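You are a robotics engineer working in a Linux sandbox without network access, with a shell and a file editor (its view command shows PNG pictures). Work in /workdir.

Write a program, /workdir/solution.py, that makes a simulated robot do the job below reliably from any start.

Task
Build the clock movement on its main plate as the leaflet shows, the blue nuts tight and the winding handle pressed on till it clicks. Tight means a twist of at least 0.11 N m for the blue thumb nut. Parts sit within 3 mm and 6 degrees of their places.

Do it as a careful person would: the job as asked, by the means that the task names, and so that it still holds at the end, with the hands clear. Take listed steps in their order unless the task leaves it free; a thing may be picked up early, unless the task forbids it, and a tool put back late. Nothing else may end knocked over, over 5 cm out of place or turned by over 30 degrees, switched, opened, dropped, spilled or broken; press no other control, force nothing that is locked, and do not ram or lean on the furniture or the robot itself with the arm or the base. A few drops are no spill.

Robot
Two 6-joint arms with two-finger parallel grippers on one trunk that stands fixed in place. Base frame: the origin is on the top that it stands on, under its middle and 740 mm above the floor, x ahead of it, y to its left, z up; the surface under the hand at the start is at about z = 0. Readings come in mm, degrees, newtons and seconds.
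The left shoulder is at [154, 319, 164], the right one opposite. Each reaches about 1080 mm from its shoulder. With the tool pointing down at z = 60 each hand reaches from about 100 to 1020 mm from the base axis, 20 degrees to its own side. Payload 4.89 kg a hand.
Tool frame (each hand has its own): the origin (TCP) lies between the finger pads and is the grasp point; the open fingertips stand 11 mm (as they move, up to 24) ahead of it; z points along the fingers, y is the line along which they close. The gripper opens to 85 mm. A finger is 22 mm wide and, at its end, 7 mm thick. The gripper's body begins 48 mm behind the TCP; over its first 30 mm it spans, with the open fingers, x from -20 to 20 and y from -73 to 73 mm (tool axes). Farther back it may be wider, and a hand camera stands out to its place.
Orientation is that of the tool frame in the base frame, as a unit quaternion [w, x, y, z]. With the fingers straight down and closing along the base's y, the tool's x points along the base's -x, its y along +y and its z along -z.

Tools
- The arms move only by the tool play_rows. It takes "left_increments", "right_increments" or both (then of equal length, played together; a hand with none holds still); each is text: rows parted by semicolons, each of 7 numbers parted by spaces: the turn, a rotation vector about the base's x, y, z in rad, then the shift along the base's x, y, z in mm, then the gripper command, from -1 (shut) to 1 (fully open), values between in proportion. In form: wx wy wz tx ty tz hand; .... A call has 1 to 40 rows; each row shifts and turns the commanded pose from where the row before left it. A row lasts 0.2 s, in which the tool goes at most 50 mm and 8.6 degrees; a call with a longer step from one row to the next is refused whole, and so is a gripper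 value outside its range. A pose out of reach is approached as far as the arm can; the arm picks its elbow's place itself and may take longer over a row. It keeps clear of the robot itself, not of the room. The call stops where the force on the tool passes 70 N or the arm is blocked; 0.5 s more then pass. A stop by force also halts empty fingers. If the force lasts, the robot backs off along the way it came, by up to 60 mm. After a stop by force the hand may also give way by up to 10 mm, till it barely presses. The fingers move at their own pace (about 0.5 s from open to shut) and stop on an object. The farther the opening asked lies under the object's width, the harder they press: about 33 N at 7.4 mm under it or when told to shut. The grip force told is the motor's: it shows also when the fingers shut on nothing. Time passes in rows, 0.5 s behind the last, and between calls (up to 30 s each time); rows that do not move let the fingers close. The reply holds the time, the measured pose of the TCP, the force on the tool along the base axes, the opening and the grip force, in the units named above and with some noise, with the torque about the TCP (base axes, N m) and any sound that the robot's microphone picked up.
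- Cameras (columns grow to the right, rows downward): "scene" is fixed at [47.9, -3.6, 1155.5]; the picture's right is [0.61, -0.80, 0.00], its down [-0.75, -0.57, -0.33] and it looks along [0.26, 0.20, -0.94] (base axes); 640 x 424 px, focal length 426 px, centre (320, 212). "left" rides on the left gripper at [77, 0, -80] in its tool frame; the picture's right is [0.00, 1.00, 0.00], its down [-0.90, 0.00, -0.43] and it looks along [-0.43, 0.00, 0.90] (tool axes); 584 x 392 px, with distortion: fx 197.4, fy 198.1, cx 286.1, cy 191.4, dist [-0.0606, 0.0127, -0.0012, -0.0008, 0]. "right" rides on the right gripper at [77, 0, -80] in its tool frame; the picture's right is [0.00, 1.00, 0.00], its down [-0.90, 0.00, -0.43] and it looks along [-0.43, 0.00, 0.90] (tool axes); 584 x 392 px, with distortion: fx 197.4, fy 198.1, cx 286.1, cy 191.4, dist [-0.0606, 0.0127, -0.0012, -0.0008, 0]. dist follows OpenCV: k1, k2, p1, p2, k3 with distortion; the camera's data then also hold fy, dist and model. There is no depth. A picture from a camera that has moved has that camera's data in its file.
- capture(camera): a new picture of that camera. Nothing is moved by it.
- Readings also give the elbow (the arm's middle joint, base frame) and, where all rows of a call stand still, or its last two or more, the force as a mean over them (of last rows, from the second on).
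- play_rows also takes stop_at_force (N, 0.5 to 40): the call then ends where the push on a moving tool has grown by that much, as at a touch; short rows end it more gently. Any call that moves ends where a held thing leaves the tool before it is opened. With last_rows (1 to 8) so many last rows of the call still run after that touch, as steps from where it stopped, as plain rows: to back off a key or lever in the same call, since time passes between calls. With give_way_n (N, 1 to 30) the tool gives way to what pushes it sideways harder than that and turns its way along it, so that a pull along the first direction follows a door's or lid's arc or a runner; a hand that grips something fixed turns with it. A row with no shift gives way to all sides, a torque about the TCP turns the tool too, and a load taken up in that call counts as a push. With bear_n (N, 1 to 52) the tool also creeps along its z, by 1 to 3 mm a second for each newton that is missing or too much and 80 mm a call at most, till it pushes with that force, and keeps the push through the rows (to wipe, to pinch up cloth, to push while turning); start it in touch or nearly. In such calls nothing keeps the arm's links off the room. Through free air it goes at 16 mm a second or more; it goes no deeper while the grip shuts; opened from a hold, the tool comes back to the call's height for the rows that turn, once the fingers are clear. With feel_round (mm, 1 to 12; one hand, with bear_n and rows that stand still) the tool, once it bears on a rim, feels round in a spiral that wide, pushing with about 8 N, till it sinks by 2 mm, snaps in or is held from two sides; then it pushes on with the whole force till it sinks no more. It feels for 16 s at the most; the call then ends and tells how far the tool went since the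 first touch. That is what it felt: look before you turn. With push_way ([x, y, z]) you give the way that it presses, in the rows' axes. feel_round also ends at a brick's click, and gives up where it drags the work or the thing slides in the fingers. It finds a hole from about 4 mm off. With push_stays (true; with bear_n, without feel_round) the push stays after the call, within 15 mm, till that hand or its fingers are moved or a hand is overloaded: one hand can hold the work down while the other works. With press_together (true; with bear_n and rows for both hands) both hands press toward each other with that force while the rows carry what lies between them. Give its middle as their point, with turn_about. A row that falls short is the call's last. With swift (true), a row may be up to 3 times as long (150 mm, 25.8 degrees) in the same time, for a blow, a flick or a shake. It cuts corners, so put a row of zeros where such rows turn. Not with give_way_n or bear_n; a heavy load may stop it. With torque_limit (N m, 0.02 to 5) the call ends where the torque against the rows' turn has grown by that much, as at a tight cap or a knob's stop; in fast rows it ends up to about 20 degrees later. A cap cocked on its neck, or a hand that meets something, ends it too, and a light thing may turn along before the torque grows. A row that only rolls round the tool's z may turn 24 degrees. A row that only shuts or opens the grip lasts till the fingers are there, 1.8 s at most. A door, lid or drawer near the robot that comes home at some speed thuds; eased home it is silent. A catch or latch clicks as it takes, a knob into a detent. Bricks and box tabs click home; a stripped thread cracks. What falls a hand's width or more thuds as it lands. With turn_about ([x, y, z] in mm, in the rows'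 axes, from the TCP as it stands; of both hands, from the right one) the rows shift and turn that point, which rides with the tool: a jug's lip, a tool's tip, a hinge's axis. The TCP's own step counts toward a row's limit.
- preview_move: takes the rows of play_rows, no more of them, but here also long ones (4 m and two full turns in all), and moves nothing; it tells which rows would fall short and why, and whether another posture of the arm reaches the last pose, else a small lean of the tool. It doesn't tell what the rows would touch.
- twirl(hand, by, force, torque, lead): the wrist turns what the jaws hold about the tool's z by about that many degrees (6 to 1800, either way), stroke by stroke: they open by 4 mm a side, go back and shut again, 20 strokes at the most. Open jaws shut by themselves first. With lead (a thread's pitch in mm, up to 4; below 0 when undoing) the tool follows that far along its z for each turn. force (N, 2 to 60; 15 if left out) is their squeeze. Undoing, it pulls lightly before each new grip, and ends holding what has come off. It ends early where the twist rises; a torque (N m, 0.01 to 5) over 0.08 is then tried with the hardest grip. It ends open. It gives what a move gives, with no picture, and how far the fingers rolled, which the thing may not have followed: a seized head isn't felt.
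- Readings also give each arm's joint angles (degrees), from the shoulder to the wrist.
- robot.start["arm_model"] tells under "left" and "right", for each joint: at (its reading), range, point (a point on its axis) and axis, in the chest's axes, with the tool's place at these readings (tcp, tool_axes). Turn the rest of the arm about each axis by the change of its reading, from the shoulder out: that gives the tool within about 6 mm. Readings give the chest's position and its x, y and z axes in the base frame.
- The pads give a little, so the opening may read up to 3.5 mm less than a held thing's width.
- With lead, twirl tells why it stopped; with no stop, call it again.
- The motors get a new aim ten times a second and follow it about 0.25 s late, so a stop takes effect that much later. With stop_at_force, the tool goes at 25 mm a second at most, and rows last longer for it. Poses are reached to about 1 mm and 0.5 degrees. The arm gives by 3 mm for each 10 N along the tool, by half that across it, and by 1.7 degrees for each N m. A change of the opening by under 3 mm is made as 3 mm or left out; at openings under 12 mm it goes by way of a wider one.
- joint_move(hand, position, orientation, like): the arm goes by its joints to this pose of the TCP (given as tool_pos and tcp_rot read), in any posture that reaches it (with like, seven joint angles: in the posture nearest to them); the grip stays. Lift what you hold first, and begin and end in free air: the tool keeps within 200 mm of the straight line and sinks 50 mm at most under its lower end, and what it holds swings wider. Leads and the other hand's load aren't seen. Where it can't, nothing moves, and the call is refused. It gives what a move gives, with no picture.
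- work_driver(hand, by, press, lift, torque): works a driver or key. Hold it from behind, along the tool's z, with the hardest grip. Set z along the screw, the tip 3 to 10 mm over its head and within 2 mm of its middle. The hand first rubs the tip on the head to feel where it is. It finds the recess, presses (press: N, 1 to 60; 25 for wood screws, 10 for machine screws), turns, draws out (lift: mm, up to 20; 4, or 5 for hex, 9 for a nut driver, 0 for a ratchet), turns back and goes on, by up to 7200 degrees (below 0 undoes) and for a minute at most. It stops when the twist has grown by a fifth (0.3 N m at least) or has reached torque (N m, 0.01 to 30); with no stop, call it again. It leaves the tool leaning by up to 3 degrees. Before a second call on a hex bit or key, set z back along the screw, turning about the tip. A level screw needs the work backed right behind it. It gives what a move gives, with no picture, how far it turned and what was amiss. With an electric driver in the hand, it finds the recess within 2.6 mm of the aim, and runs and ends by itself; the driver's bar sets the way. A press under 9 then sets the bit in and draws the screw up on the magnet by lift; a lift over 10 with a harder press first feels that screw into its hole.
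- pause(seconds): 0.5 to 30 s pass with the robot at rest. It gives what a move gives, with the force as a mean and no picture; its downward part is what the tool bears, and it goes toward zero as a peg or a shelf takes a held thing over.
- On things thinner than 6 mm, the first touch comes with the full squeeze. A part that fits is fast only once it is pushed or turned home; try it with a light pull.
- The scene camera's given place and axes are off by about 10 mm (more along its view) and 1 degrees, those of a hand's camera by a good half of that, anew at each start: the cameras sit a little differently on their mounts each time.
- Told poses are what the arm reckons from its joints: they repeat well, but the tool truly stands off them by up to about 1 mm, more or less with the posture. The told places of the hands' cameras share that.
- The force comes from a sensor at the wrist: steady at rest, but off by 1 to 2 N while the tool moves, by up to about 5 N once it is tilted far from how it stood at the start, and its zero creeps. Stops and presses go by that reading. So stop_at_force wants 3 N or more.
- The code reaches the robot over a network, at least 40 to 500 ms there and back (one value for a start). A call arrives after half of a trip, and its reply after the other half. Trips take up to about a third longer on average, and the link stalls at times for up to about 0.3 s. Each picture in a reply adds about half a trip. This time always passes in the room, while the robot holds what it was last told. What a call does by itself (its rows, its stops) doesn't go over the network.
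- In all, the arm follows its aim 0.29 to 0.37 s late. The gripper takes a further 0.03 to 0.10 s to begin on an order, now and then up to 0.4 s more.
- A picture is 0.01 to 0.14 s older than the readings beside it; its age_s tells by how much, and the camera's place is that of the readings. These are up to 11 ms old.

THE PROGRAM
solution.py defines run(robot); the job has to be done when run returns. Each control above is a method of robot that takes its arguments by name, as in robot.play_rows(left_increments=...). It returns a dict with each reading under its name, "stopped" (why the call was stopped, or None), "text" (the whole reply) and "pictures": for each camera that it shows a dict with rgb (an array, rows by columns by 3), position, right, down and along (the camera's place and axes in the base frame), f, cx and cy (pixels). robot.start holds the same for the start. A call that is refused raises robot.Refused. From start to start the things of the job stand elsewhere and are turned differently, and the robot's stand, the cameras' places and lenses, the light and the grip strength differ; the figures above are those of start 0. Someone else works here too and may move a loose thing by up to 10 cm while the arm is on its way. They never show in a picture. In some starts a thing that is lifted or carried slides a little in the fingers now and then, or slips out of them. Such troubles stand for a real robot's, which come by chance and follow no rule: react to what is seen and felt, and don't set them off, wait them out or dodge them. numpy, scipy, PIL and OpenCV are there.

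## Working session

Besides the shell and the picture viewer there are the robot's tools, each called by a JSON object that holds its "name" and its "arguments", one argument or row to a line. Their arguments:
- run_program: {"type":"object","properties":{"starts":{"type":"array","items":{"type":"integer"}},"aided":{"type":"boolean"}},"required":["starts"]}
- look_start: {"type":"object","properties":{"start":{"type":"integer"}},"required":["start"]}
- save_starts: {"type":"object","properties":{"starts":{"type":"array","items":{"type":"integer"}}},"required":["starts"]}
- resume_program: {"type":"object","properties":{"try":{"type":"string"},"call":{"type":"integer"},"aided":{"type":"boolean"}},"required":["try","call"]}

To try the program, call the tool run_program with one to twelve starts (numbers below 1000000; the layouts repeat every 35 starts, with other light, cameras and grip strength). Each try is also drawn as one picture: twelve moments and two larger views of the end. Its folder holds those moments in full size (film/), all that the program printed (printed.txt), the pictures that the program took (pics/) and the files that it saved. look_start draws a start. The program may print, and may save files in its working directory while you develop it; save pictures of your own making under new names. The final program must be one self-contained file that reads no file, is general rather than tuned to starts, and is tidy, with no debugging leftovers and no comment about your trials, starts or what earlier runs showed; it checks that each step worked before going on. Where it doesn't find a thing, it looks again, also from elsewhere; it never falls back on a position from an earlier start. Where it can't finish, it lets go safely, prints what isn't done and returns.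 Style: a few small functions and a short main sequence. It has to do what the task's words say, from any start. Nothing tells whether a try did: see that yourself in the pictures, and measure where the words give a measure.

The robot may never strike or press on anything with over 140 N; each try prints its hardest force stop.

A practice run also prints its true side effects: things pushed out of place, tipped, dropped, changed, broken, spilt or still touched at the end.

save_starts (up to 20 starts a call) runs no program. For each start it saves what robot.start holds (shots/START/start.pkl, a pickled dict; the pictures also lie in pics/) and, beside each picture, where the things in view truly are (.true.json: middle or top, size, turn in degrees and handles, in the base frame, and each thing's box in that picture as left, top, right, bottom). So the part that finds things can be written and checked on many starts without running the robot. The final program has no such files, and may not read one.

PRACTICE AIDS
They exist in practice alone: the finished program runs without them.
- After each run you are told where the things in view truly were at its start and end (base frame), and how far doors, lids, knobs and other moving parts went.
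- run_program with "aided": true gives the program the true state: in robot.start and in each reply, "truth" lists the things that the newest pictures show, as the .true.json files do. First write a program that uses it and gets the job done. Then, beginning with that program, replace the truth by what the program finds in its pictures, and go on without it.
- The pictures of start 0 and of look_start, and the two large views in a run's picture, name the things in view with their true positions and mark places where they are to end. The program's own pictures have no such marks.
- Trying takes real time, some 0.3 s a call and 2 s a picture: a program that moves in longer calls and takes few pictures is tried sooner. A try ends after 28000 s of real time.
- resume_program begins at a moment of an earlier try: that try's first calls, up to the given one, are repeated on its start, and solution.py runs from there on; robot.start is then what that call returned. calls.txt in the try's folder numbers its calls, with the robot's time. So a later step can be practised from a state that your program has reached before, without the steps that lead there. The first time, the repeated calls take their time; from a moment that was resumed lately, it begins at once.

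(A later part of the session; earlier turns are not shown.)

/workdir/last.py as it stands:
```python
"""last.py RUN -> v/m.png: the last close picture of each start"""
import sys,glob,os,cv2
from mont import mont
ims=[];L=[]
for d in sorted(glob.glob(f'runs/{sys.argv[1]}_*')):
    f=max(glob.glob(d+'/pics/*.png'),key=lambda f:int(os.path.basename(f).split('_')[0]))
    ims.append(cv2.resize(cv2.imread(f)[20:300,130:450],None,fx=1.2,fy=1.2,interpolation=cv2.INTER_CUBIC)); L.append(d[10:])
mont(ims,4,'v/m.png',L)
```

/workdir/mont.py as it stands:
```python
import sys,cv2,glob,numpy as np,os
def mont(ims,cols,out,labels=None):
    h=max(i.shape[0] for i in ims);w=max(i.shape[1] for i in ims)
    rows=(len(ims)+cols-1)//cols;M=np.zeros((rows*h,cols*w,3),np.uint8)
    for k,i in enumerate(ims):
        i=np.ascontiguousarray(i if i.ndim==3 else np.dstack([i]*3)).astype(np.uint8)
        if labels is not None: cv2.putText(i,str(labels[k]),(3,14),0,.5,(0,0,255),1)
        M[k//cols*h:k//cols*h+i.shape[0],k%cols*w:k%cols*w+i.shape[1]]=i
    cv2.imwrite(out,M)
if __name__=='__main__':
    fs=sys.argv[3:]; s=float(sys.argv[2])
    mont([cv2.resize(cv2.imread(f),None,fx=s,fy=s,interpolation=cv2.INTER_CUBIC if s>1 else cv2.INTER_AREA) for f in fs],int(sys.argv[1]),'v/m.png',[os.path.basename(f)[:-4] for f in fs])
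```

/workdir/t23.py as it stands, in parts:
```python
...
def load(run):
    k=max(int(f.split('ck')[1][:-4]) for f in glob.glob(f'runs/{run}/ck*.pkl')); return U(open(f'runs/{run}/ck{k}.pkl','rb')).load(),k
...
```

{"name": "run_program", "arguments": {
  "starts": [421,423,424,431,435,436]
}}

```text
start 421: the program ran to its end; ended at 2176 s after 913 calls; force stops 0; side effects: none; picture: runs/059_start421/film.png
truly, at the start (base frame, mm): mainspring barrel middle [105.0, 275.0, 21.0], turned 31.0 degrees; centre wheel middle [206.0, 68.0, 21.0], turned 149.0 degrees; third wheel middle [526.0, 404.0, 21.0], turned -26.0 degrees; fourth wheel middle [276.0, 199.0, 21.0], turned -116.0 degrees; escape wheel middle [121.0, 65.0, 21.0], turned 32.0 degrees; pallet fork middle [184.0, 301.0, 21.0], turned -89.0 degrees; balance wheel middle [360.0, 322.0, 29.0], turned 142.0 degrees; ratchet wheel middle [290.0, 366.0, 14.0], turned -142.0 degrees; barrel bridge middle [345.0, -177.0, 20.0], turned -91.0 degrees; train bridge middle [179.0, -195.0, 20.0], turned -91.0 degrees; brass pillar middle [416.0, 138.0, 30.0], turned 144.0 degrees; brass pillar middle [323.0, 202.0, 13.0], turned -173.0 degrees; brass pillar middle [260.0, -66.0, 22.0], turned -26.0 degrees; brass pillar middle [492.0, 60.0, 30.0], turned -143.0 degrees; blue thumb nut middle [371.0, 126.0, 7.0], turned -157.0 degrees; blue thumb nut middle [487.0, 136.0, 15.0], turned -71.0 degrees
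truly, at the end (base frame, mm): mainspring barrel middle [284.0, 128.0, 49.0], turned 16.0 degrees; centre wheel middle [304.0, 100.0, 49.0], turned -116.0 degrees; third wheel middle [286.0, 74.0, 49.0], turned -26.0 degrees; fourth wheel middle [310.0, 60.0, 49.0], turned -71.0 degrees; escape wheel middle [314.0, 36.0, 49.0], turned 33.0 degrees; pallet fork middle [291.0, 20.0, 49.0], turned 35.0 degrees; balance wheel middle [273.0, 6.0, 49.0], turned 96.0 degrees; ratchet wheel middle [284.0, 128.0, 80.0], turned -142.0 degrees; barrel bridge middle [296.0, 128.0, 72.0], turned -90.0 degrees; train bridge middle [280.0, 31.0, 72.0], turned -90.0 degrees; brass pillar middle [342.0, 106.0, 48.0], turned 145.0 degrees; brass pillar middle [302.0, -17.0, 48.0], turned 10.0 degrees; brass pillar middle [247.0, 80.0, 48.0], turned -173.0 degrees; blue thumb nut middle [302.0, -17.0, 81.0], turned 163.0 degrees; blue thumb nut middle [342.0, 106.0, 81.0], turned 38.0 degrees; blue thumb nut middle [251.0, 156.0, 81.0], turned 14.0 degrees
The movement is built.

start 423: the program ran to its end; ended at 2201 s after 930 calls; force stops 0; side effects: none; picture: runs/059_start423/film.png
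truly, at the start (base frame, mm): mainspring barrel middle [122.0, 207.0, 21.0], turned -98.0 degrees; centre wheel middle [198.0, -8.0, 18.0], turned 117.0 degrees; third wheel middle [363.0, 192.0, 29.0], turned -169.0 degrees; fourth wheel middle [323.0, 294.0, 29.0], turned -25.0 degrees; escape wheel middle [274.0, 193.0, 29.0], turned -51.0 degrees; pallet fork middle [463.0, 127.0, 29.0], turned -70.0 degrees; balance wheel middle [446.0, 187.0, 29.0], turned 74.0 degrees; ratchet wheel middle [524.0, 234.0, 6.0], turned -151.0 degrees; barrel bridge middle [394.0, -268.0, 20.0], turned -80.0 degrees; train bridge middle [234.0, -317.0, 20.0], turned -80.0 degrees; brass pillar middle [441.0, -144.0, 30.0], turned 101.0 degrees; brass pillar middle [522.0, 308.0, 22.0], turned 17.0 degrees; brass pillar middle [509.0, -83.0, 22.0], turned 149.0 degrees; brass pillar middle [362.0, -115.0, 28.0], turned -45.0 degrees; blue thumb nut middle [154.0, -30.0, 7.0], turned 178.0 degrees; blue thumb nut middle [133.0, 24.0, 7.0], turned 107.0 degrees
truly, at the end (base frame, mm): mainspring barrel middle [284.0, 28.0, 49.0], turned -126.0 degrees; centre wheel middle [304.0, 0.0, 49.0], turned 96.0 degrees; third wheel middle [286.0, -26.0, 49.0], turned 161.0 degrees; fourth wheel middle [310.0, -40.0, 49.0], turned 35.0 degrees; escape wheel middle [314.0, -64.0, 49.0], turned -37.0 degrees; pallet fork middle [291.0, -80.0, 49.0], turned 35.0 degrees; balance wheel middle [273.0, -94.0, 49.0], turned 43.0 degrees; ratchet wheel middle [284.0, 28.0, 80.0], turned 178.0 degrees; barrel bridge middle [296.0, 29.0, 72.0], turned -90.0 degrees; train bridge middle [280.0, -69.0, 72.0], turned -90.0 degrees; brass pillar middle [342.0, 6.0, 48.0], turned 131.0 degrees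; brass pillar middle [247.0, -20.0, 48.0], turned 116.0 degrees; brass pillar middle [251.0, 56.0, 48.0], turned 19.0 degrees; blue thumb nut middle [251.0, 56.0, 81.0], turned -148.0 degrees; blue thumb nut middle [342.0, 6.0, 81.0], turned 169.0 degrees; blue thumb nut middle [302.0, -117.0, 81.0], turned 88.0 degrees
The movement is built.

start 424: the program ran to its end; ended at 2603 s after 1148 calls; force stops 0; side effects: none; picture: runs/059_start424/film.png
truly, at the start (base frame, mm): mainspring barrel middle [77.0, -172.0, 21.0], turned -166.0 degrees; centre wheel middle [115.0, -55.0, 21.0], turned -9.0 degrees; third wheel middle [336.0, -109.0, 29.0], turned 113.0 degrees; fourth wheel middle [203.0, -245.0, 14.0], turned -156.0 degrees; escape wheel middle [331.0, -179.0, 29.0], turned 84.0 degrees; pallet fork middle [129.0, -275.0, 21.0], turned -18.0 degrees; balance wheel middle [529.0, -79.0, 21.0], turned 114.0 degrees; ratchet wheel middle [446.0, -6.0, 14.0], turned -36.0 degrees; barrel bridge middle [306.0, -577.0, 20.0], turned -79.0 degrees; train bridge middle [147.0, -629.0, 20.0], turned -79.0 degrees; brass pillar middle [360.0, 26.0, 22.0], turned -88.0 degrees; brass pillar middle [223.0, -330.0, 28.0], turned -160.0 degrees; brass pillar middle [448.0, -276.0, 30.0], turned -71.0 degrees; brass pillar middle [514.0, -227.0, 22.0], turned 4.0 degrees; blue thumb nut middle [176.0, -358.0, 7.0], turned -110.0 degrees; blue thumb nut middle [389.0, -245.0, 15.0], turned 147.0 degrees
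truly, at the end (base frame, mm): mainspring barrel middle [284.0, -272.0, 49.0], turned -151.0 degrees; centre wheel middle [304.0, -300.0, 49.0], turned -29.0 degrees; third wheel middle [286.0, -326.0, 49.0], turned 173.0 degrees; fourth wheel middle [310.0, -340.0, 49.0], turned -173.0 degrees; escape wheel middle [315.0, -364.0, 49.0], turned 40.0 degrees; pallet fork middle [291.0, -380.0, 49.0], turned 35.0 degrees; balance wheel middle [273.0, -393.0, 49.0], turned 144.0 degrees; ratchet wheel middle [284.0, -272.0, 80.0], turned -51.0 degrees; barrel bridge middle [297.0, -272.0, 72.0], turned -90.0 degrees; train bridge middle [280.0, -369.0, 72.0], turned -90.0 degrees; brass pillar middle [302.0, -417.0, 48.0], turned -71.0 degrees; brass pillar middle [251.0, -244.0, 48.0], turned -71.0 degrees; brass pillar middle [247.0, -320.0, 48.0], turned 18.0 degrees; blue thumb nut middle [302.0, -417.0, 81.0], turned -7.0 degrees; blue thumb nut middle [342.0, -294.0, 81.0], turned 162.0 degrees; blue thumb nut middle [247.0, -320.0, 81.0], turned -123.0 degrees
Trying again: the grip on the train bridge missed.
Trying again: the way was cut short: stopped in row 2 (right hand): the held thing left the tool; the commanded pose is now the measured one.
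Trying again: the grip on the train bridge missed.
Trying again: the grip on the train bridge missed.
Trying again: the grip on the train bridge missed.
Trying again: the lift was cut short: stopped in row 4 (left hand): the held thing left the tool; the commanded pose is now the measured one.
Trying again: the way was cut short: stopped in row 5 (left hand): the held thing left the tool; the commanded pose is now the measured one.
The movement is built.

start 431: the program ran to its end; ended at 2417 s after 1101 calls; force stops 0; side effects: none; picture: runs/059_start431/film.png
truly, at the start (base frame, mm): centre wheel middle [320.0, 394.0, 29.0], turned -19.0 degrees; third wheel middle [402.0, 403.0, 21.0], turned 174.0 degrees; fourth wheel middle [393.0, 255.0, 29.0], turned 0.0 degrees; escape wheel middle [248.0, 221.0, 29.0], turned 38.0 degrees; pallet fork middle [409.0, 344.0, 29.0], turned 176.0 degrees; balance wheel middle [200.0, 140.0, 13.0], turned 98.0 degrees; ratchet wheel middle [525.0, 405.0, 6.0], turned 28.0 degrees; barrel bridge middle [331.0, -161.0, 20.0], turned -70.0 degrees; train bridge middle [183.0, -238.0, 20.0], turned -70.0 degrees; brass pillar middle [225.0, -8.0, 28.0], turned 148.0 degrees; brass pillar middle [295.0, 193.0, 22.0], turned 29.0 degrees; brass pillar middle [298.0, -69.0, 6.0], turned -2.0 degrees; brass pillar middle [156.0, -45.0, 22.0], turned -153.0 degrees; blue thumb nut middle [486.0, 4.0, 15.0], turned -115.0 degrees; blue thumb nut middle [161.0, 74.0, 7.0], turned -74.0 degrees; blue thumb nut middle [436.0, 121.0, 15.0], turned 26.0 degrees
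truly, at the end (base frame, mm): mainspring barrel middle [284.0, 128.0, 49.0], turned 36.0 degrees; centre wheel middle [304.0, 100.0, 49.0], turned 20.0 degrees; third wheel middle [286.0, 74.0, 49.0], turned 161.0 degrees; fourth wheel middle [310.0, 60.0, 49.0], turned -45.0 degrees; escape wheel middle [315.0, 36.0, 49.0], turned -26.0 degrees; pallet fork middle [291.0, 20.0, 49.0], turned 35.0 degrees; balance wheel middle [272.0, 7.0, 49.0], turned -152.0 degrees; ratchet wheel middle [284.0, 128.0, 80.0], turned -69.0 degrees; barrel bridge middle [297.0, 128.0, 72.0], turned -90.0 degrees; train bridge middle [280.0, 31.0, 72.0], turned -90.0 degrees; brass pillar middle [251.0, 156.0, 48.0], turned 125.0 degrees; brass pillar middle [247.0, 80.0, 48.0], turned -108.0 degrees; blue thumb nut middle [302.0, -17.0, 81.0], turned 155.0 degrees; blue thumb nut middle [251.0, 156.0, 81.0], turned -45.0 degrees; blue thumb nut middle [342.0, 106.0, 81.0], turned 59.0 degrees; blue thumb nut middle [247.0, 80.0, 81.0], turned -166.0 degrees
Trying again: the lift was cut short: stopped in row 4 (left hand): the held thing left the tool; the commanded pose is now the measured one.
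Trying again: the way was cut short: stopped in row 8 (left hand): the held thing left the tool; the commanded pose is now the measured one.
Trying again: the lift was cut short: stopped in row 4 (left hand): the held thing left the tool; the commanded pose is now the measured one.
Trying again: the lift was cut short: stopped in row 4 (left hand): the held thing left the tool; the commanded pose is now the measured one.
Trying again: the nut did not come tight.
The movement is built.

start 435: the program ran to its end; ended at 2334 s after 911 calls; force stops 0; side effects: none; picture: runs/059_start435/film.png
truly, at the start (base frame, mm): mainspring barrel middle [47.0, 190.0, 21.0], turned -68.0 degrees; centre wheel middle [165.0, -60.0, 21.0], turned -36.0 degrees; third wheel middle [180.0, 81.0, 21.0], turned 39.0 degrees; fourth wheel middle [326.0, 198.0, 29.0], turned 93.0 degrees; escape wheel middle [331.0, 311.0, 21.0], turned -176.0 degrees; pallet fork middle [522.0, 305.0, 21.0], turned -69.0 degrees; balance wheel middle [347.0, 92.0, 21.0], turned -107.0 degrees; ratchet wheel middle [401.0, 283.0, 14.0], turned -33.0 degrees; barrel bridge middle [398.0, -291.0, 20.0], turned -100.0 degrees; train bridge middle [231.0, -284.0, 20.0], turned -100.0 degrees; brass pillar middle [254.0, 103.0, 13.0], turned -163.0 degrees; brass pillar middle [464.0, 42.0, 30.0], turned 99.0 degrees; brass pillar middle [179.0, 17.0, 22.0], turned 84.0 degrees; brass pillar middle [384.0, -28.0, 22.0], turned 76.0 degrees; blue thumb nut middle [473.0, -82.0, 15.0], turned 111.0 degrees; blue thumb nut middle [286.0, 323.0, 7.0], turned 125.0 degrees
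truly, at the end (base frame, mm): mainspring barrel middle [284.0, 28.0, 49.0], turned -100.0 degrees; centre wheel middle [303.0, 0.0, 49.0], turned -7.0 degrees; third wheel middle [286.0, -26.0, 49.0], turned -7.0 degrees; fourth wheel middle [310.0, -40.0, 49.0], turned 151.0 degrees; escape wheel middle [314.0, -64.0, 49.0], turned -169.0 degrees; pallet fork middle [291.0, -80.0, 49.0], turned 35.0 degrees; balance wheel middle [273.0, -94.0, 49.0], turned -152.0 degrees; ratchet wheel middle [284.0, 28.0, 80.0], turned -66.0 degrees; barrel bridge middle [297.0, 29.0, 72.0], turned -90.0 degrees; train bridge middle [280.0, -69.0, 72.0], turned -90.0 degrees; brass pillar middle [302.0, -117.0, 48.0], turned 54.0 degrees; brass pillar middle [247.0, -20.0, 48.0], turned 69.0 degrees; brass pillar middle [342.0, 6.0, 48.0], turned 69.0 degrees; brass pillar middle [251.0, 56.0, 48.0], turned 156.0 degrees; blue thumb nut middle [342.0, 6.0, 81.0], turned -139.0 degrees; blue thumb nut middle [247.0, -20.0, 81.0], turned 38.0 degrees
The movement is built.

start 436: the program ran to its end; ended at 2984 s after 1284 calls; force stops 0; side effects: none; picture: runs/059_start436/film.png
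truly, at the start (base frame, mm): mainspring barrel middle [210.0, 256.0, 29.0], turned -180.0 degrees; centre wheel middle [189.0, 151.0, 22.0], turned 101.0 degrees; third wheel middle [151.0, -28.0, 16.0], turned -94.0 degrees; fourth wheel middle [481.0, 350.0, 21.0], turned -176.0 degrees; escape wheel middle [391.0, 361.0, 21.0], turned -43.0 degrees; pallet fork middle [485.0, 278.0, 21.0], turned 104.0 degrees; balance wheel middle [418.0, 286.0, 29.0], turned -149.0 degrees; ratchet wheel middle [242.0, 362.0, 6.0], turned -97.0 degrees; barrel bridge middle [325.0, -190.0, 20.0], turned -80.0 degrees; train bridge middle [166.0, -242.0, 20.0], turned -79.0 degrees; brass pillar middle [224.0, -89.0, 28.0], turned -128.0 degrees; brass pillar middle [434.0, 118.0, 30.0], turned 139.0 degrees; brass pillar middle [144.0, 118.0, 6.0], turned 90.0 degrees; brass pillar middle [416.0, -8.0, 30.0], turned 81.0 degrees; blue thumb nut middle [24.0, 201.0, 7.0], turned 23.0 degrees; blue thumb nut middle [103.0, -55.0, 7.0], turned -49.0 degrees
truly, at the end (base frame, mm): mainspring barrel middle [234.0, 78.0, 49.0], turned 178.0 degrees; centre wheel middle [254.0, 50.0, 49.0], turned 67.0 degrees; third wheel middle [236.0, 24.0, 49.0], turned 150.0 degrees; fourth wheel middle [260.0, 10.0, 49.0], turned 141.0 degrees; escape wheel middle [264.0, -14.0, 49.0], turned -30.0 degrees; pallet fork middle [241.0, -31.0, 49.0], turned 35.0 degrees; balance wheel middle [223.0, -43.0, 49.0], turned 173.0 degrees; ratchet wheel middle [234.0, 78.0, 79.0], turned -128.0 degrees; barrel bridge middle [247.0, 79.0, 72.0], turned -90.0 degrees; train bridge middle [230.0, -19.0, 72.0], turned -90.0 degrees; brass pillar middle [201.0, 106.0, 48.0], turned -64.0 degrees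; brass pillar middle [292.0, 56.0, 48.0], turned 123.0 degrees; brass pillar middle [252.0, -67.0, 48.0], turned 123.0 degrees; brass pillar middle [197.0, 30.0, 48.0], turned 95.0 degrees; blue thumb nut middle [252.0, -67.0, 81.0], turned -78.0 degrees; blue thumb nut middle [197.0, 30.0, 81.0], turned -13.0 degrees
Trying again: the way was cut short: stopped in row 6 (right hand): the held thing left the tool; the commanded pose is now the measured one.
Trying again: the lift was cut short: stopped in row 4 (left hand): the held thing left the tool; the commanded pose is now the measured one.
Trying again: the lift was cut short: stopped in row 4 (left hand): the held thing left the tool; the commanded pose is now the measured one.
The movement is built.
```

```bash
cd /workdir; cmp solution.py sol057.py && echo same; python3 last.py 059
```

```text
same
```

View /workdir/v/m.png

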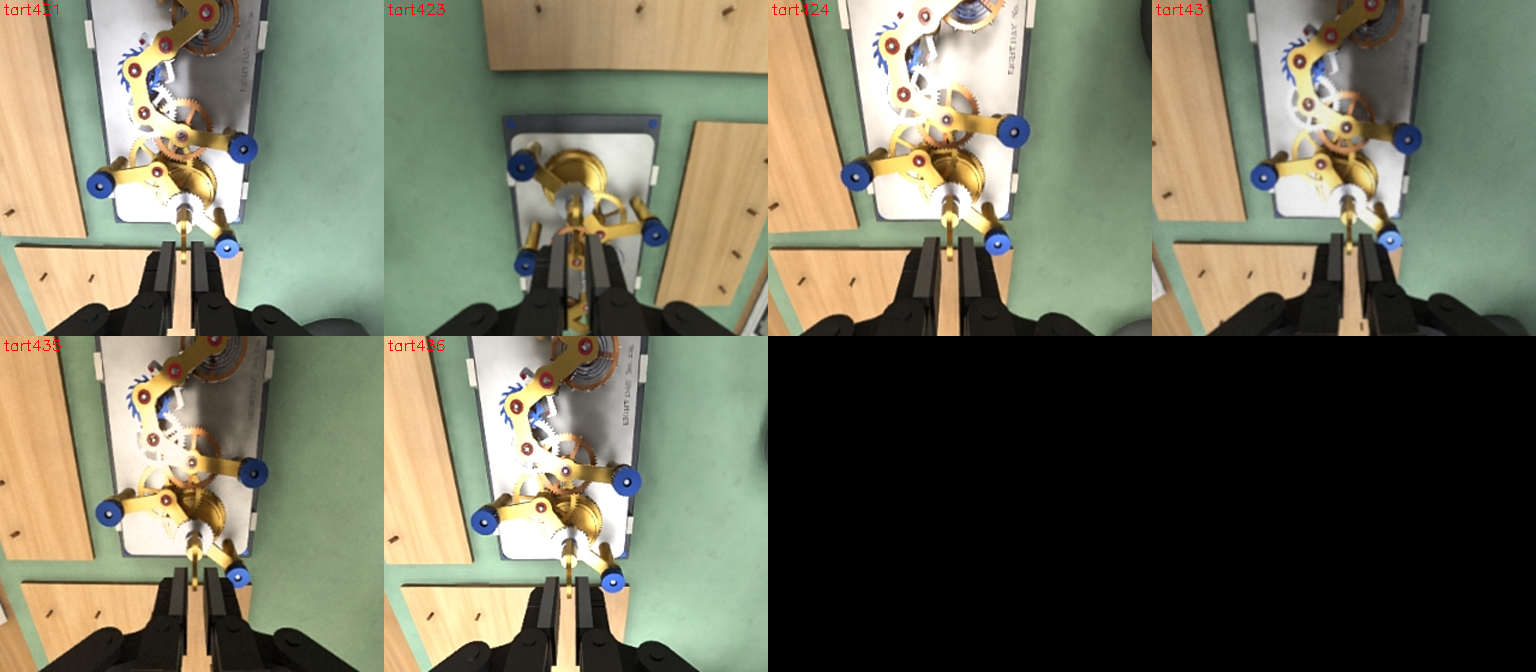

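{"name": "run_program", "arguments": {
  "starts": [437,443,446,450,454,427]
}}

```text
start 437: the program ran to its end; ended at 2209 s after 972 calls; force stops 0; side effects: none; picture: runs/060_start437/film.png
truly, at the start (base frame, mm): mainspring barrel middle [93.0, 211.0, 21.0], turned 40.0 degrees; centre wheel middle [235.0, 139.0, 29.0], turned -123.0 degrees; third wheel middle [335.0, 209.0, 29.0], turned 151.0 degrees; fourth wheel middle [168.0, -78.0, 21.0], turned 53.0 degrees; escape wheel middle [96.0, 101.0, 21.0], turned -129.0 degrees; pallet fork middle [459.0, 192.0, 29.0], turned 163.0 degrees; balance wheel middle [521.0, 233.0, 21.0], turned -17.0 degrees; ratchet wheel middle [497.0, 319.0, 6.0], turned 108.0 degrees; barrel bridge middle [370.0, -283.0, 20.0], turned -80.0 degrees; train bridge middle [210.0, -333.0, 20.0], turned -80.0 degrees; brass pillar middle [427.0, -39.0, 30.0], turned -177.0 degrees; brass pillar middle [389.0, -28.0, 10.0], turned 65.0 degrees; brass pillar middle [389.0, -78.0, 22.0], turned -122.0 degrees; brass pillar middle [517.0, -310.0, 22.0], turned -9.0 degrees; blue thumb nut middle [471.0, -98.0, 15.0], turned 8.0 degrees; winding handle middle [358.0, 93.0, 7.0], turned -47.0 degrees
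truly, at the end (base frame, mm): mainspring barrel middle [284.0, 28.0, 49.0], turned 10.0 degrees; centre wheel middle [304.0, 0.0, 49.0], turned -93.0 degrees; third wheel middle [286.0, -26.0, 49.0], turned 106.0 degrees; fourth wheel middle [310.0, -40.0, 49.0], turned 131.0 degrees; escape wheel middle [314.0, -64.0, 49.0], turned -115.0 degrees; pallet fork middle [291.0, -80.0, 49.0], turned 35.0 degrees; balance wheel middle [273.0, -94.0, 49.0], turned -17.0 degrees; ratchet wheel middle [284.0, 28.0, 80.0], turned 3.0 degrees; barrel bridge middle [296.0, 29.0, 72.0], turned -90.0 degrees; train bridge middle [280.0, -69.0, 72.0], turned -90.0 degrees; brass pillar middle [342.0, 6.0, 48.0], turned -177.0 degrees; brass pillar middle [247.0, -20.0, 48.0], turned 8.0 degrees; brass pillar middle [251.0, 56.0, 48.0], turned -154.0 degrees; blue thumb nut middle [247.0, -20.0, 81.0], turned 25.0 degrees; blue thumb nut middle [302.0, -117.0, 81.0], turned 96.0 degrees; blue thumb nut middle [251.0, 56.0, 81.0], turned 163.0 degrees
The movement is built.

start 443: the program ran to its end; ended at 2519 s after 1048 calls; force stops 0; side effects: none; picture: runs/060_start443/film.png
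truly, at the start (base frame, mm): mainspring barrel middle [115.0, -29.0, 21.0], turned -101.0 degrees; centre wheel middle [272.0, 99.0, 21.0], turned -68.0 degrees; third wheel middle [95.0, 227.0, 21.0], turned -48.0 degrees; fourth wheel middle [351.0, 200.0, 29.0], turned 12.0 degrees; escape wheel middle [326.0, 318.0, 21.0], turned -38.0 degrees; pallet fork middle [447.0, 127.0, 29.0], turned -35.0 degrees; balance wheel middle [225.0, 160.0, 29.0], turned 34.0 degrees; ratchet wheel middle [523.0, 302.0, 6.0], turned 29.0 degrees; barrel bridge middle [362.0, -271.0, 20.0], turned -91.0 degrees; train bridge middle [196.0, -290.0, 20.0], turned -91.0 degrees; brass pillar middle [375.0, -1.0, 22.0], turned -133.0 degrees; brass pillar middle [400.0, -110.0, 30.0], turned 113.0 degrees; brass pillar middle [349.0, 91.0, 22.0], turned -101.0 degrees; brass pillar middle [509.0, 38.0, 22.0], turned -151.0 degrees; blue thumb nut middle [439.0, -103.0, 15.0], turned -16.0 degrees; blue thumb nut middle [180.0, -45.0, 7.0], turned 156.0 degrees
truly, at the end (base frame, mm): mainspring barrel middle [284.0, 28.0, 49.0], turned -66.0 degrees; centre wheel middle [304.0, 0.0, 49.0], turned -40.0 degrees; third wheel middle [286.0, -26.0, 49.0], turned -95.0 degrees; fourth wheel middle [310.0, -40.0, 49.0], turned 72.0 degrees; escape wheel middle [315.0, -64.0, 49.0], turned -35.0 degrees; pallet fork middle [291.0, -80.0, 49.0], turned 35.0 degrees; balance wheel middle [273.0, -94.0, 49.0], turned -11.0 degrees; ratchet wheel middle [284.0, 28.0, 80.0], turned 22.0 degrees; barrel bridge middle [297.0, 28.0, 72.0], turned -90.0 degrees; train bridge middle [280.0, -68.0, 72.0], turned -90.0 degrees; brass pillar middle [247.0, -20.0, 48.0], turned -115.0 degrees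; brass pillar middle [251.0, 56.0, 48.0], turned 159.0 degrees; blue thumb nut middle [247.0, -20.0, 81.0], turned 17.0 degrees; blue thumb nut middle [342.0, 6.0, 81.0], turned -83.0 degrees; blue thumb nut middle [251.0, 56.0, 81.0], turned -67.0 degrees; blue thumb nut middle [302.0, -117.0, 81.0], turned 64.0 degrees
Trying again: the third is not where it was thought to be.
Trying again: the way was cut short: stopped in row 14 (left hand): the held thing left the tool; the commanded pose is now the measured one.
The movement is built.

start 446: the program ran to its end; ended at 2045 s after 866 calls; force stops 0; side effects: none; picture: runs/060_start446/film.png
truly, at the start (base frame, mm): mainspring barrel middle [156.0, 255.0, 21.0], turned -109.0 degrees; centre wheel middle [164.0, 45.0, 21.0], turned 180.0 degrees; third wheel middle [369.0, 315.0, 16.0], turned 153.0 degrees; fourth wheel middle [463.0, 143.0, 29.0], turned 174.0 degrees; escape wheel middle [421.0, 213.0, 29.0], turned 119.0 degrees; pallet fork middle [533.0, 279.0, 21.0], turned -68.0 degrees; balance wheel middle [402.0, 158.0, 29.0], turned -90.0 degrees; ratchet wheel middle [450.0, 301.0, 11.0], turned -34.0 degrees; barrel bridge middle [437.0, -248.0, 20.0], turned -90.0 degrees; train bridge middle [271.0, -270.0, 20.0], turned -90.0 degrees; brass pillar middle [378.0, 29.0, 22.0], turned -4.0 degrees; brass pillar middle [390.0, -130.0, 22.0], turned -107.0 degrees; brass pillar middle [461.0, 62.0, 30.0], turned -113.0 degrees; brass pillar middle [161.0, -49.0, 22.0], turned 21.0 degrees; blue thumb nut middle [496.0, 28.0, 15.0], turned -173.0 degrees; blue thumb nut middle [481.0, -32.0, 15.0], turned -162.0 degrees
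truly, at the end (base frame, mm): mainspring barrel middle [284.0, 28.0, 49.0], turned -139.0 degrees; centre wheel middle [304.0, 0.0, 49.0], turned -154.0 degrees; third wheel middle [286.0, -26.0, 49.0], turned -3.0 degrees; fourth wheel middle [310.0, -40.0, 49.0], turned -113.0 degrees; escape wheel middle [315.0, -64.0, 49.0], turned 146.0 degrees; pallet fork middle [292.0, -80.0, 49.0], turned 36.0 degrees; balance wheel middle [273.0, -93.0, 49.0], turned -117.0 degrees; ratchet wheel middle [284.0, 28.0, 80.0], turned -155.0 degrees; barrel bridge middle [296.0, 29.0, 72.0], turned -90.0 degrees; train bridge middle [280.0, -69.0, 72.0], turned -90.0 degrees; brass pillar middle [247.0, -20.0, 48.0], turned -158.0 degrees; brass pillar middle [251.0, 56.0, 48.0], turned 66.0 degrees; blue thumb nut middle [302.0, -117.0, 81.0], turned -140.0 degrees; blue thumb nut middle [247.0, -20.0, 81.0], turned -98.0 degrees; blue thumb nut middle [342.0, 6.0, 81.0], turned -55.0 degrees; blue thumb nut middle [251.0, 56.0, 81.0], turned -61.0 degrees
The movement is built.

start 450: the program ran to its end; ended at 2584 s after 1071 calls; force stops 0; side effects: none; picture: runs/060_start450/film.png
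truly, at the start (base frame, mm): mainspring barrel middle [219.0, 315.0, 29.0], turned -176.0 degrees; centre wheel middle [107.0, 102.0, 21.0], turned 78.0 degrees; third wheel middle [27.0, 207.0, 21.0], turned 56.0 degrees; fourth wheel middle [356.0, 394.0, 29.0], turned -95.0 degrees; escape wheel middle [311.0, 247.0, 29.0], turned 127.0 degrees; pallet fork middle [465.0, 410.0, 21.0], turned 133.0 degrees; balance wheel middle [120.0, 188.0, 21.0], turned -114.0 degrees; ratchet wheel middle [441.0, 324.0, 14.0], turned -74.0 degrees; barrel bridge middle [358.0, -182.0, 20.0], turned -95.0 degrees; train bridge middle [191.0, -188.0, 20.0], turned -95.0 degrees; brass pillar middle [379.0, -34.0, 30.0], turned 51.0 degrees; brass pillar middle [419.0, 127.0, 30.0], turned 159.0 degrees; brass pillar middle [434.0, 16.0, 30.0], turned -21.0 degrees; brass pillar middle [339.0, 143.0, 10.0], turned -95.0 degrees; blue thumb nut middle [434.0, 187.0, 15.0], turned -161.0 degrees; blue thumb nut middle [226.0, -53.0, 9.0], turned -179.0 degrees
truly, at the end (base frame, mm): mainspring barrel middle [234.0, 128.0, 49.0], turned 171.0 degrees; centre wheel middle [254.0, 100.0, 49.0], turned 94.0 degrees; third wheel middle [236.0, 74.0, 49.0], turned 107.0 degrees; fourth wheel middle [260.0, 60.0, 49.0], turned -155.0 degrees; escape wheel middle [265.0, 36.0, 49.0], turned 37.0 degrees; pallet fork middle [241.0, 20.0, 49.0], turned 35.0 degrees; balance wheel middle [223.0, 7.0, 49.0], turned -174.0 degrees; ratchet wheel middle [234.0, 128.0, 80.0], turned -116.0 degrees; barrel bridge middle [246.0, 129.0, 72.0], turned -90.0 degrees; train bridge middle [230.0, 32.0, 72.0], turned -90.0 degrees; brass pillar middle [201.0, 156.0, 48.0], turned 112.0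 degrees; brass pillar middle [292.0, 106.0, 48.0], turned 170.0 degrees; brass pillar middle [197.0, 80.0, 48.0], turned -51.0 degrees; blue thumb nut middle [197.0, 80.0, 81.0], turned -119.0 degrees; blue thumb nut middle [252.0, -17.0, 81.0], turned 158.0 degrees; blue thumb nut middle [292.0, 106.0, 81.0], turned -96.0 degrees
Trying again: the third is not where it was thought to be.
Trying again: the grip on the handle missed.
The movement is built.

start 454: the program ran to its end; ended at 2868 s after 1194 calls; force stops 0; side effects: none; picture: runs/060_start454/film.png
truly, at the start (base frame, mm): mainspring barrel middle [72.0, 202.0, 21.0], turned -31.0 degrees; centre wheel middle [140.0, -66.0, 21.0], turned 146.0 degrees; third wheel middle [284.0, 93.0, 21.0], turned -49.0 degrees; fourth wheel middle [403.0, 185.0, 29.0], turned 176.0 degrees; escape wheel middle [481.0, 127.0, 29.0], turned -70.0 degrees; pallet fork middle [129.0, 69.0, 21.0], turned -114.0 degrees; balance wheel middle [472.0, 238.0, 29.0], turned 171.0 degrees; ratchet wheel middle [534.0, 313.0, 6.0], turned 16.0 degrees; barrel bridge middle [382.0, -304.0, 20.0], turned -109.0 degrees; train bridge middle [218.0, -271.0, 20.0], turned -109.0 degrees; brass pillar middle [494.0, -215.0, 22.0], turned -2.0 degrees; brass pillar middle [407.0, -62.0, 30.0], turned 108.0 degrees; brass pillar middle [507.0, 21.0, 22.0], turned -136.0 degrees; brass pillar middle [436.0, -120.0, 30.0], turned 95.0 degrees; blue thumb nut middle [150.0, 223.0, 7.0], turned -44.0 degrees; blue thumb nut middle [158.0, 123.0, 7.0], turned -175.0 degrees
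truly, at the end (base frame, mm): mainspring barrel middle [284.0, 28.0, 49.0], turned -65.0 degrees; centre wheel middle [304.0, 0.0, 49.0], turned -140.0 degrees; third wheel middle [286.0, -26.0, 49.0], turned -128.0 degrees; fourth wheel middle [310.0, -40.0, 49.0], turned -111.0 degrees; escape wheel middle [315.0, -64.0, 49.0], turned -39.0 degrees; pallet fork middle [291.0, -80.0, 49.0], turned 35.0 degrees; balance wheel middle [272.0, -93.0, 49.0], turned 136.0 degrees; ratchet wheel middle [284.0, 28.0, 80.0], turned -13.0 degrees; barrel bridge middle [296.0, 29.0, 72.0], turned -90.0 degrees; train bridge middle [280.0, -68.0, 72.0], turned -90.0 degrees; brass pillar middle [251.0, 56.0, 48.0], turned 110.0 degrees; brass pillar middle [247.0, -20.0, 48.0], turned -125.0 degrees; blue thumb nut middle [342.0, 6.0, 81.0], turned -86.0 degrees; blue thumb nut middle [251.0, 56.0, 81.0], turned -155.0 degrees; blue thumb nut middle [247.0, -20.0, 81.0], turned -26.0 degrees; blue thumb nut middle [302.0, -117.0, 81.0], turned 116.0 degrees
Trying again: the lift was cut short: stopped in row 4 (right hand): the held thing left the tool; the commanded pose is now the measured one.
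Trying again: the balance is not where it was thought to be.
Trying again: the way was cut short: stopped in row 9 (left hand): the held thing left the tool; the commanded pose is now the measured one.
Trying again: the way was cut short: stopped in row 13 (left hand): the held thing left the tool; the commanded pose is now the measured one.
Trying again: the grip on the handle missed.
Trying again: the handle would not go on its pin.
The movement is built.

start 427: the program ran to its end; ended at 2264 s after 993 calls; force stops 0; side effects: none; picture: runs/060_start427/film.png
truly, at the start (base frame, mm): mainspring barrel middle [195.0, 333.0, 26.0], turned 162.0 degrees; centre wheel middle [258.0, 258.0, 29.0], turned -90.0 degrees; third wheel middle [310.0, 352.0, 29.0], turned -2.0 degrees; fourth wheel middle [396.0, 345.0, 29.0], turned -82.0 degrees; escape wheel middle [306.0, 190.0, 21.0], turned -135.0 degrees; pallet fork middle [465.0, 389.0, 29.0], turned 117.0 degrees; balance wheel middle [162.0, 190.0, 21.0], turned -124.0 degrees; ratchet wheel middle [281.0, 408.0, 10.0], turned -140.0 degrees; barrel bridge middle [337.0, -199.0, 20.0], turned -93.0 degrees; train bridge middle [170.0, -212.0, 20.0], turned -93.0 degrees; brass pillar middle [283.0, -96.0, 22.0], turned -180.0 degrees; brass pillar middle [441.0, 47.0, 30.0], turned -136.0 degrees; brass pillar middle [359.0, 43.0, 28.0], turned -142.0 degrees; brass pillar middle [271.0, -40.0, 28.0], turned 35.0 degrees; blue thumb nut middle [209.0, 103.0, 9.0], turned 83.0 degrees; blue thumb nut middle [492.0, 2.0, 15.0], turned -179.0 degrees
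truly, at the end (base frame, mm): mainspring barrel middle [284.0, 128.0, 49.0], turned -137.0 degrees; centre wheel middle [304.0, 100.0, 49.0], turned -62.0 degrees; third wheel middle [286.0, 74.0, 49.0], turned -54.0 degrees; fourth wheel middle [310.0, 60.0, 49.0], turned -22.0 degrees; escape wheel middle [314.0, 36.0, 49.0], turned -134.0 degrees; balance wheel middle [272.0, 7.0, 49.0], turned 176.0 degrees; ratchet wheel middle [284.0, 128.0, 80.0], turned -115.0 degrees; barrel bridge middle [296.0, 129.0, 72.0], turned -90.0 degrees; train bridge middle [280.0, 32.0, 72.0], turned -90.0 degrees; brass pillar middle [247.0, 80.0, 48.0], turned 178.0 degrees; brass pillar middle [342.0, 106.0, 48.0], turned -112.0 degrees; brass pillar middle [251.0, 156.0, 48.0], turned 64.0 degrees; blue thumb nut middle [302.0, -17.0, 81.0], turned 93.0 degrees; blue thumb nut middle [247.0, 80.0, 81.0], turned -48.0 degrees; blue thumb nut middle [342.0, 106.0, 81.0], turned 134.0 degrees; blue thumb nut middle [251.0, 156.0, 81.0], turned -80.0 degrees
The movement is built.
```

```bash
cd /workdir; cmp solution.py sol057.py && echo same; python3 last.py 060; cp v/m.png v/last060.png
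for d in runs/059_* runs/060_*; do echo $d slips $(grep -cE "left the tool|slipped out" $d/printed.txt) missed $(grep -c missed $d/printed.txt) notwhere $(grep -c "not where" $d/printed.txt) other $(grep -vcE "left the tool|slipped out|missed|not where|is built" $d/printed.txt); done
python3 - <<'E'
import glob,cv2
from mont import mont
ims=[];L=[]
for d in sorted(glob.glob('runs/059_*')+glob.glob('runs/060_*')):
    f=cv2.imread(d+'/film.png'); ims.append(f[600:,20:620]); L.append(d[10:])
print(ims[0].shape); import os; print(sorted(os.listdir(d+'/film')))
E
```

```text
same
runs/059_start421 slips 0 missed 0 notwhere 0 other 0
runs/059_start423 slips 0 missed 0 notwhere 0 other 0
runs/059_start424 slips 3 missed 4 notwhere 0 other 0
runs/059_start431 slips 4 missed 0 notwhere 0 other 1
runs/059_start435 slips 0 missed 0 notwhere 0 other 0
runs/059_start436 slips 3 missed 0 notwhere 0 other 0
runs/060_start427 slips 0 missed 0 notwhere 0 other 0
runs/060_start437 slips 0 missed 0 notwhere 0 other 0
runs/060_start443 slips 1 missed 0 notwhere 1 other 0
runs/060_start446 slips 0 missed 0 notwhere 0 other 0
runs/060_start450 slips 0 missed 1 notwhere 1 other 0
runs/060_start454 slips 3 missed 1 notwhere 1 other 1
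(400, 600, 3)
['00_0s.png', '01_58s.png', '02_120s.png', '03_238s.png', '04_380s.png', '05_597s.png', '06_910s.png', '07_1122s.png', '08_1454s.png', '09_1912s.png', '10_2389s.png', '11_2868s.png']
```

View /workdir/v/last060.png

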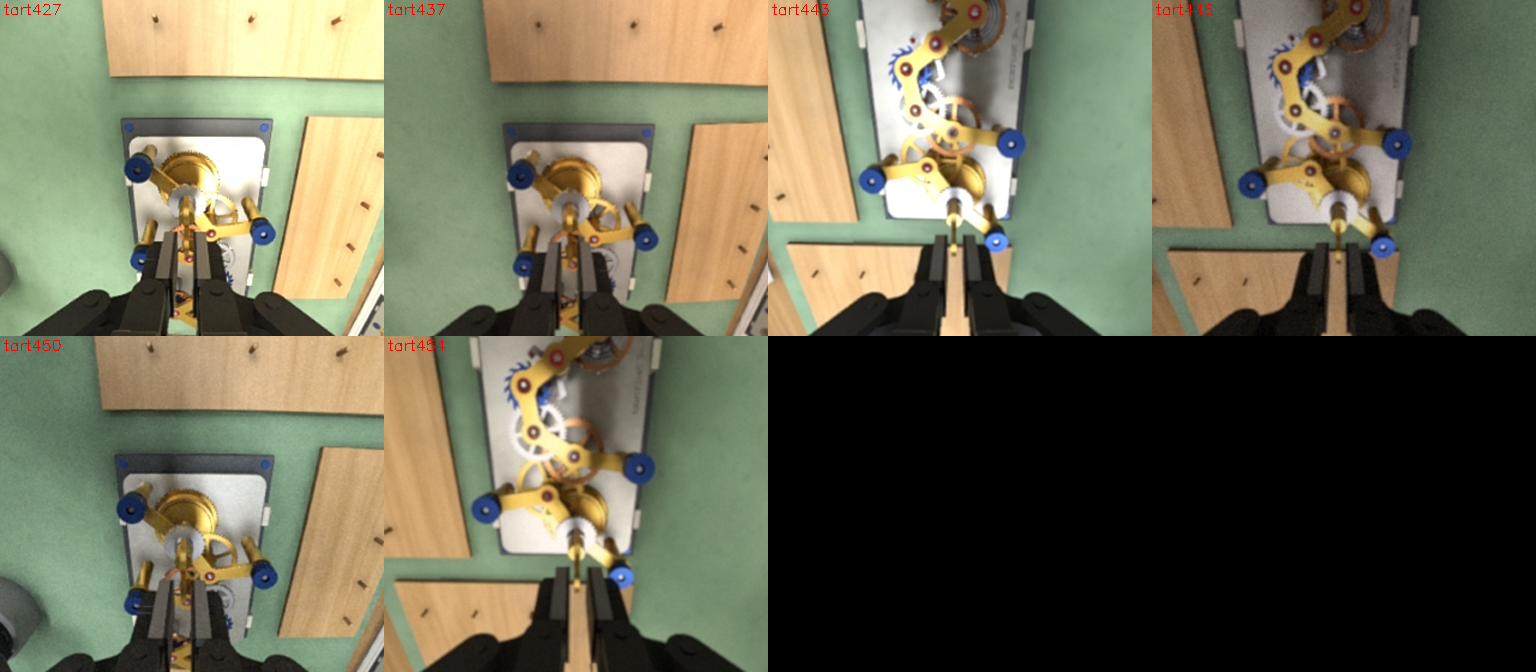

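```bash
cd /workdir; python3 - <<'E'
import glob,cv2,json,numpy as np
from mont import mont
P={421:(292,70),423:(292,-30),424:(292,-330),431:(292,70),435:(292,-30),436:(242,20),437:(292,-30),443:(292,-30),446:(292,-30),450:(242,70),454:(292,-30),427:(292,70)}
ims=[];L=[]
for d in sorted(glob.glob('runs/059_*')+glob.glob('runs/060_*')):
    n=int(d[-3:]); f=cv2.imread(sorted(glob.glob(d+'/film/*.png'))[-1]); j=json.load(open(sorted(glob.glob(d+'/pics/*scene.json'))[0]))
    q=np.array([*P[n],55])-j['position']; z=q@j['along']; k=f.shape[1]/640
    c=k*np.array([j['cx']+j['f']*(q@j['right'])/z,j['cy']+j['f']*(q@j['down'])/z]); s=3.0/k
    ims.append(cv2.warpAffine(f,np.array([[s,0,190-s*c[0]],[0,s,150-s*c[1]]]),(380,300),flags=cv2.INTER_CUBIC)); L.append(n)
print(f.shape); mont(ims,4,'v/m.png',L)
E
python3 -c "import ast;ast.parse(open('/workdir/solution.py').read());print('ok')"; cmp solution.py runs/060_start454/solution.py && cmp solution.py runs/059_start421/solution.py && echo tested-file
```

```text
(400, 640, 3)
ok
tested-file
```

View /workdir/v/m.png

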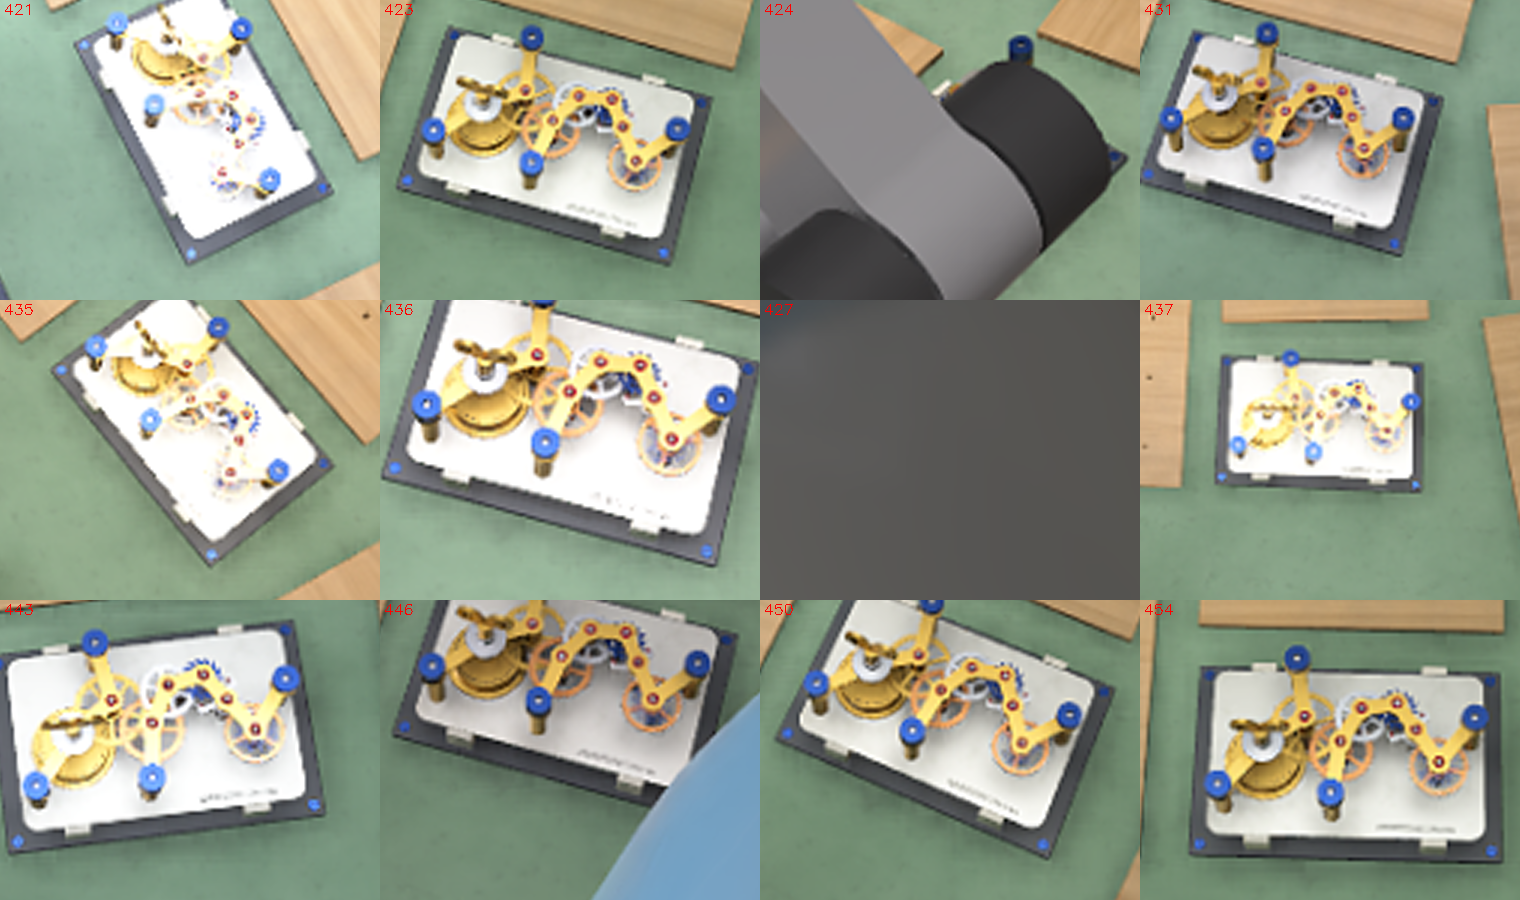

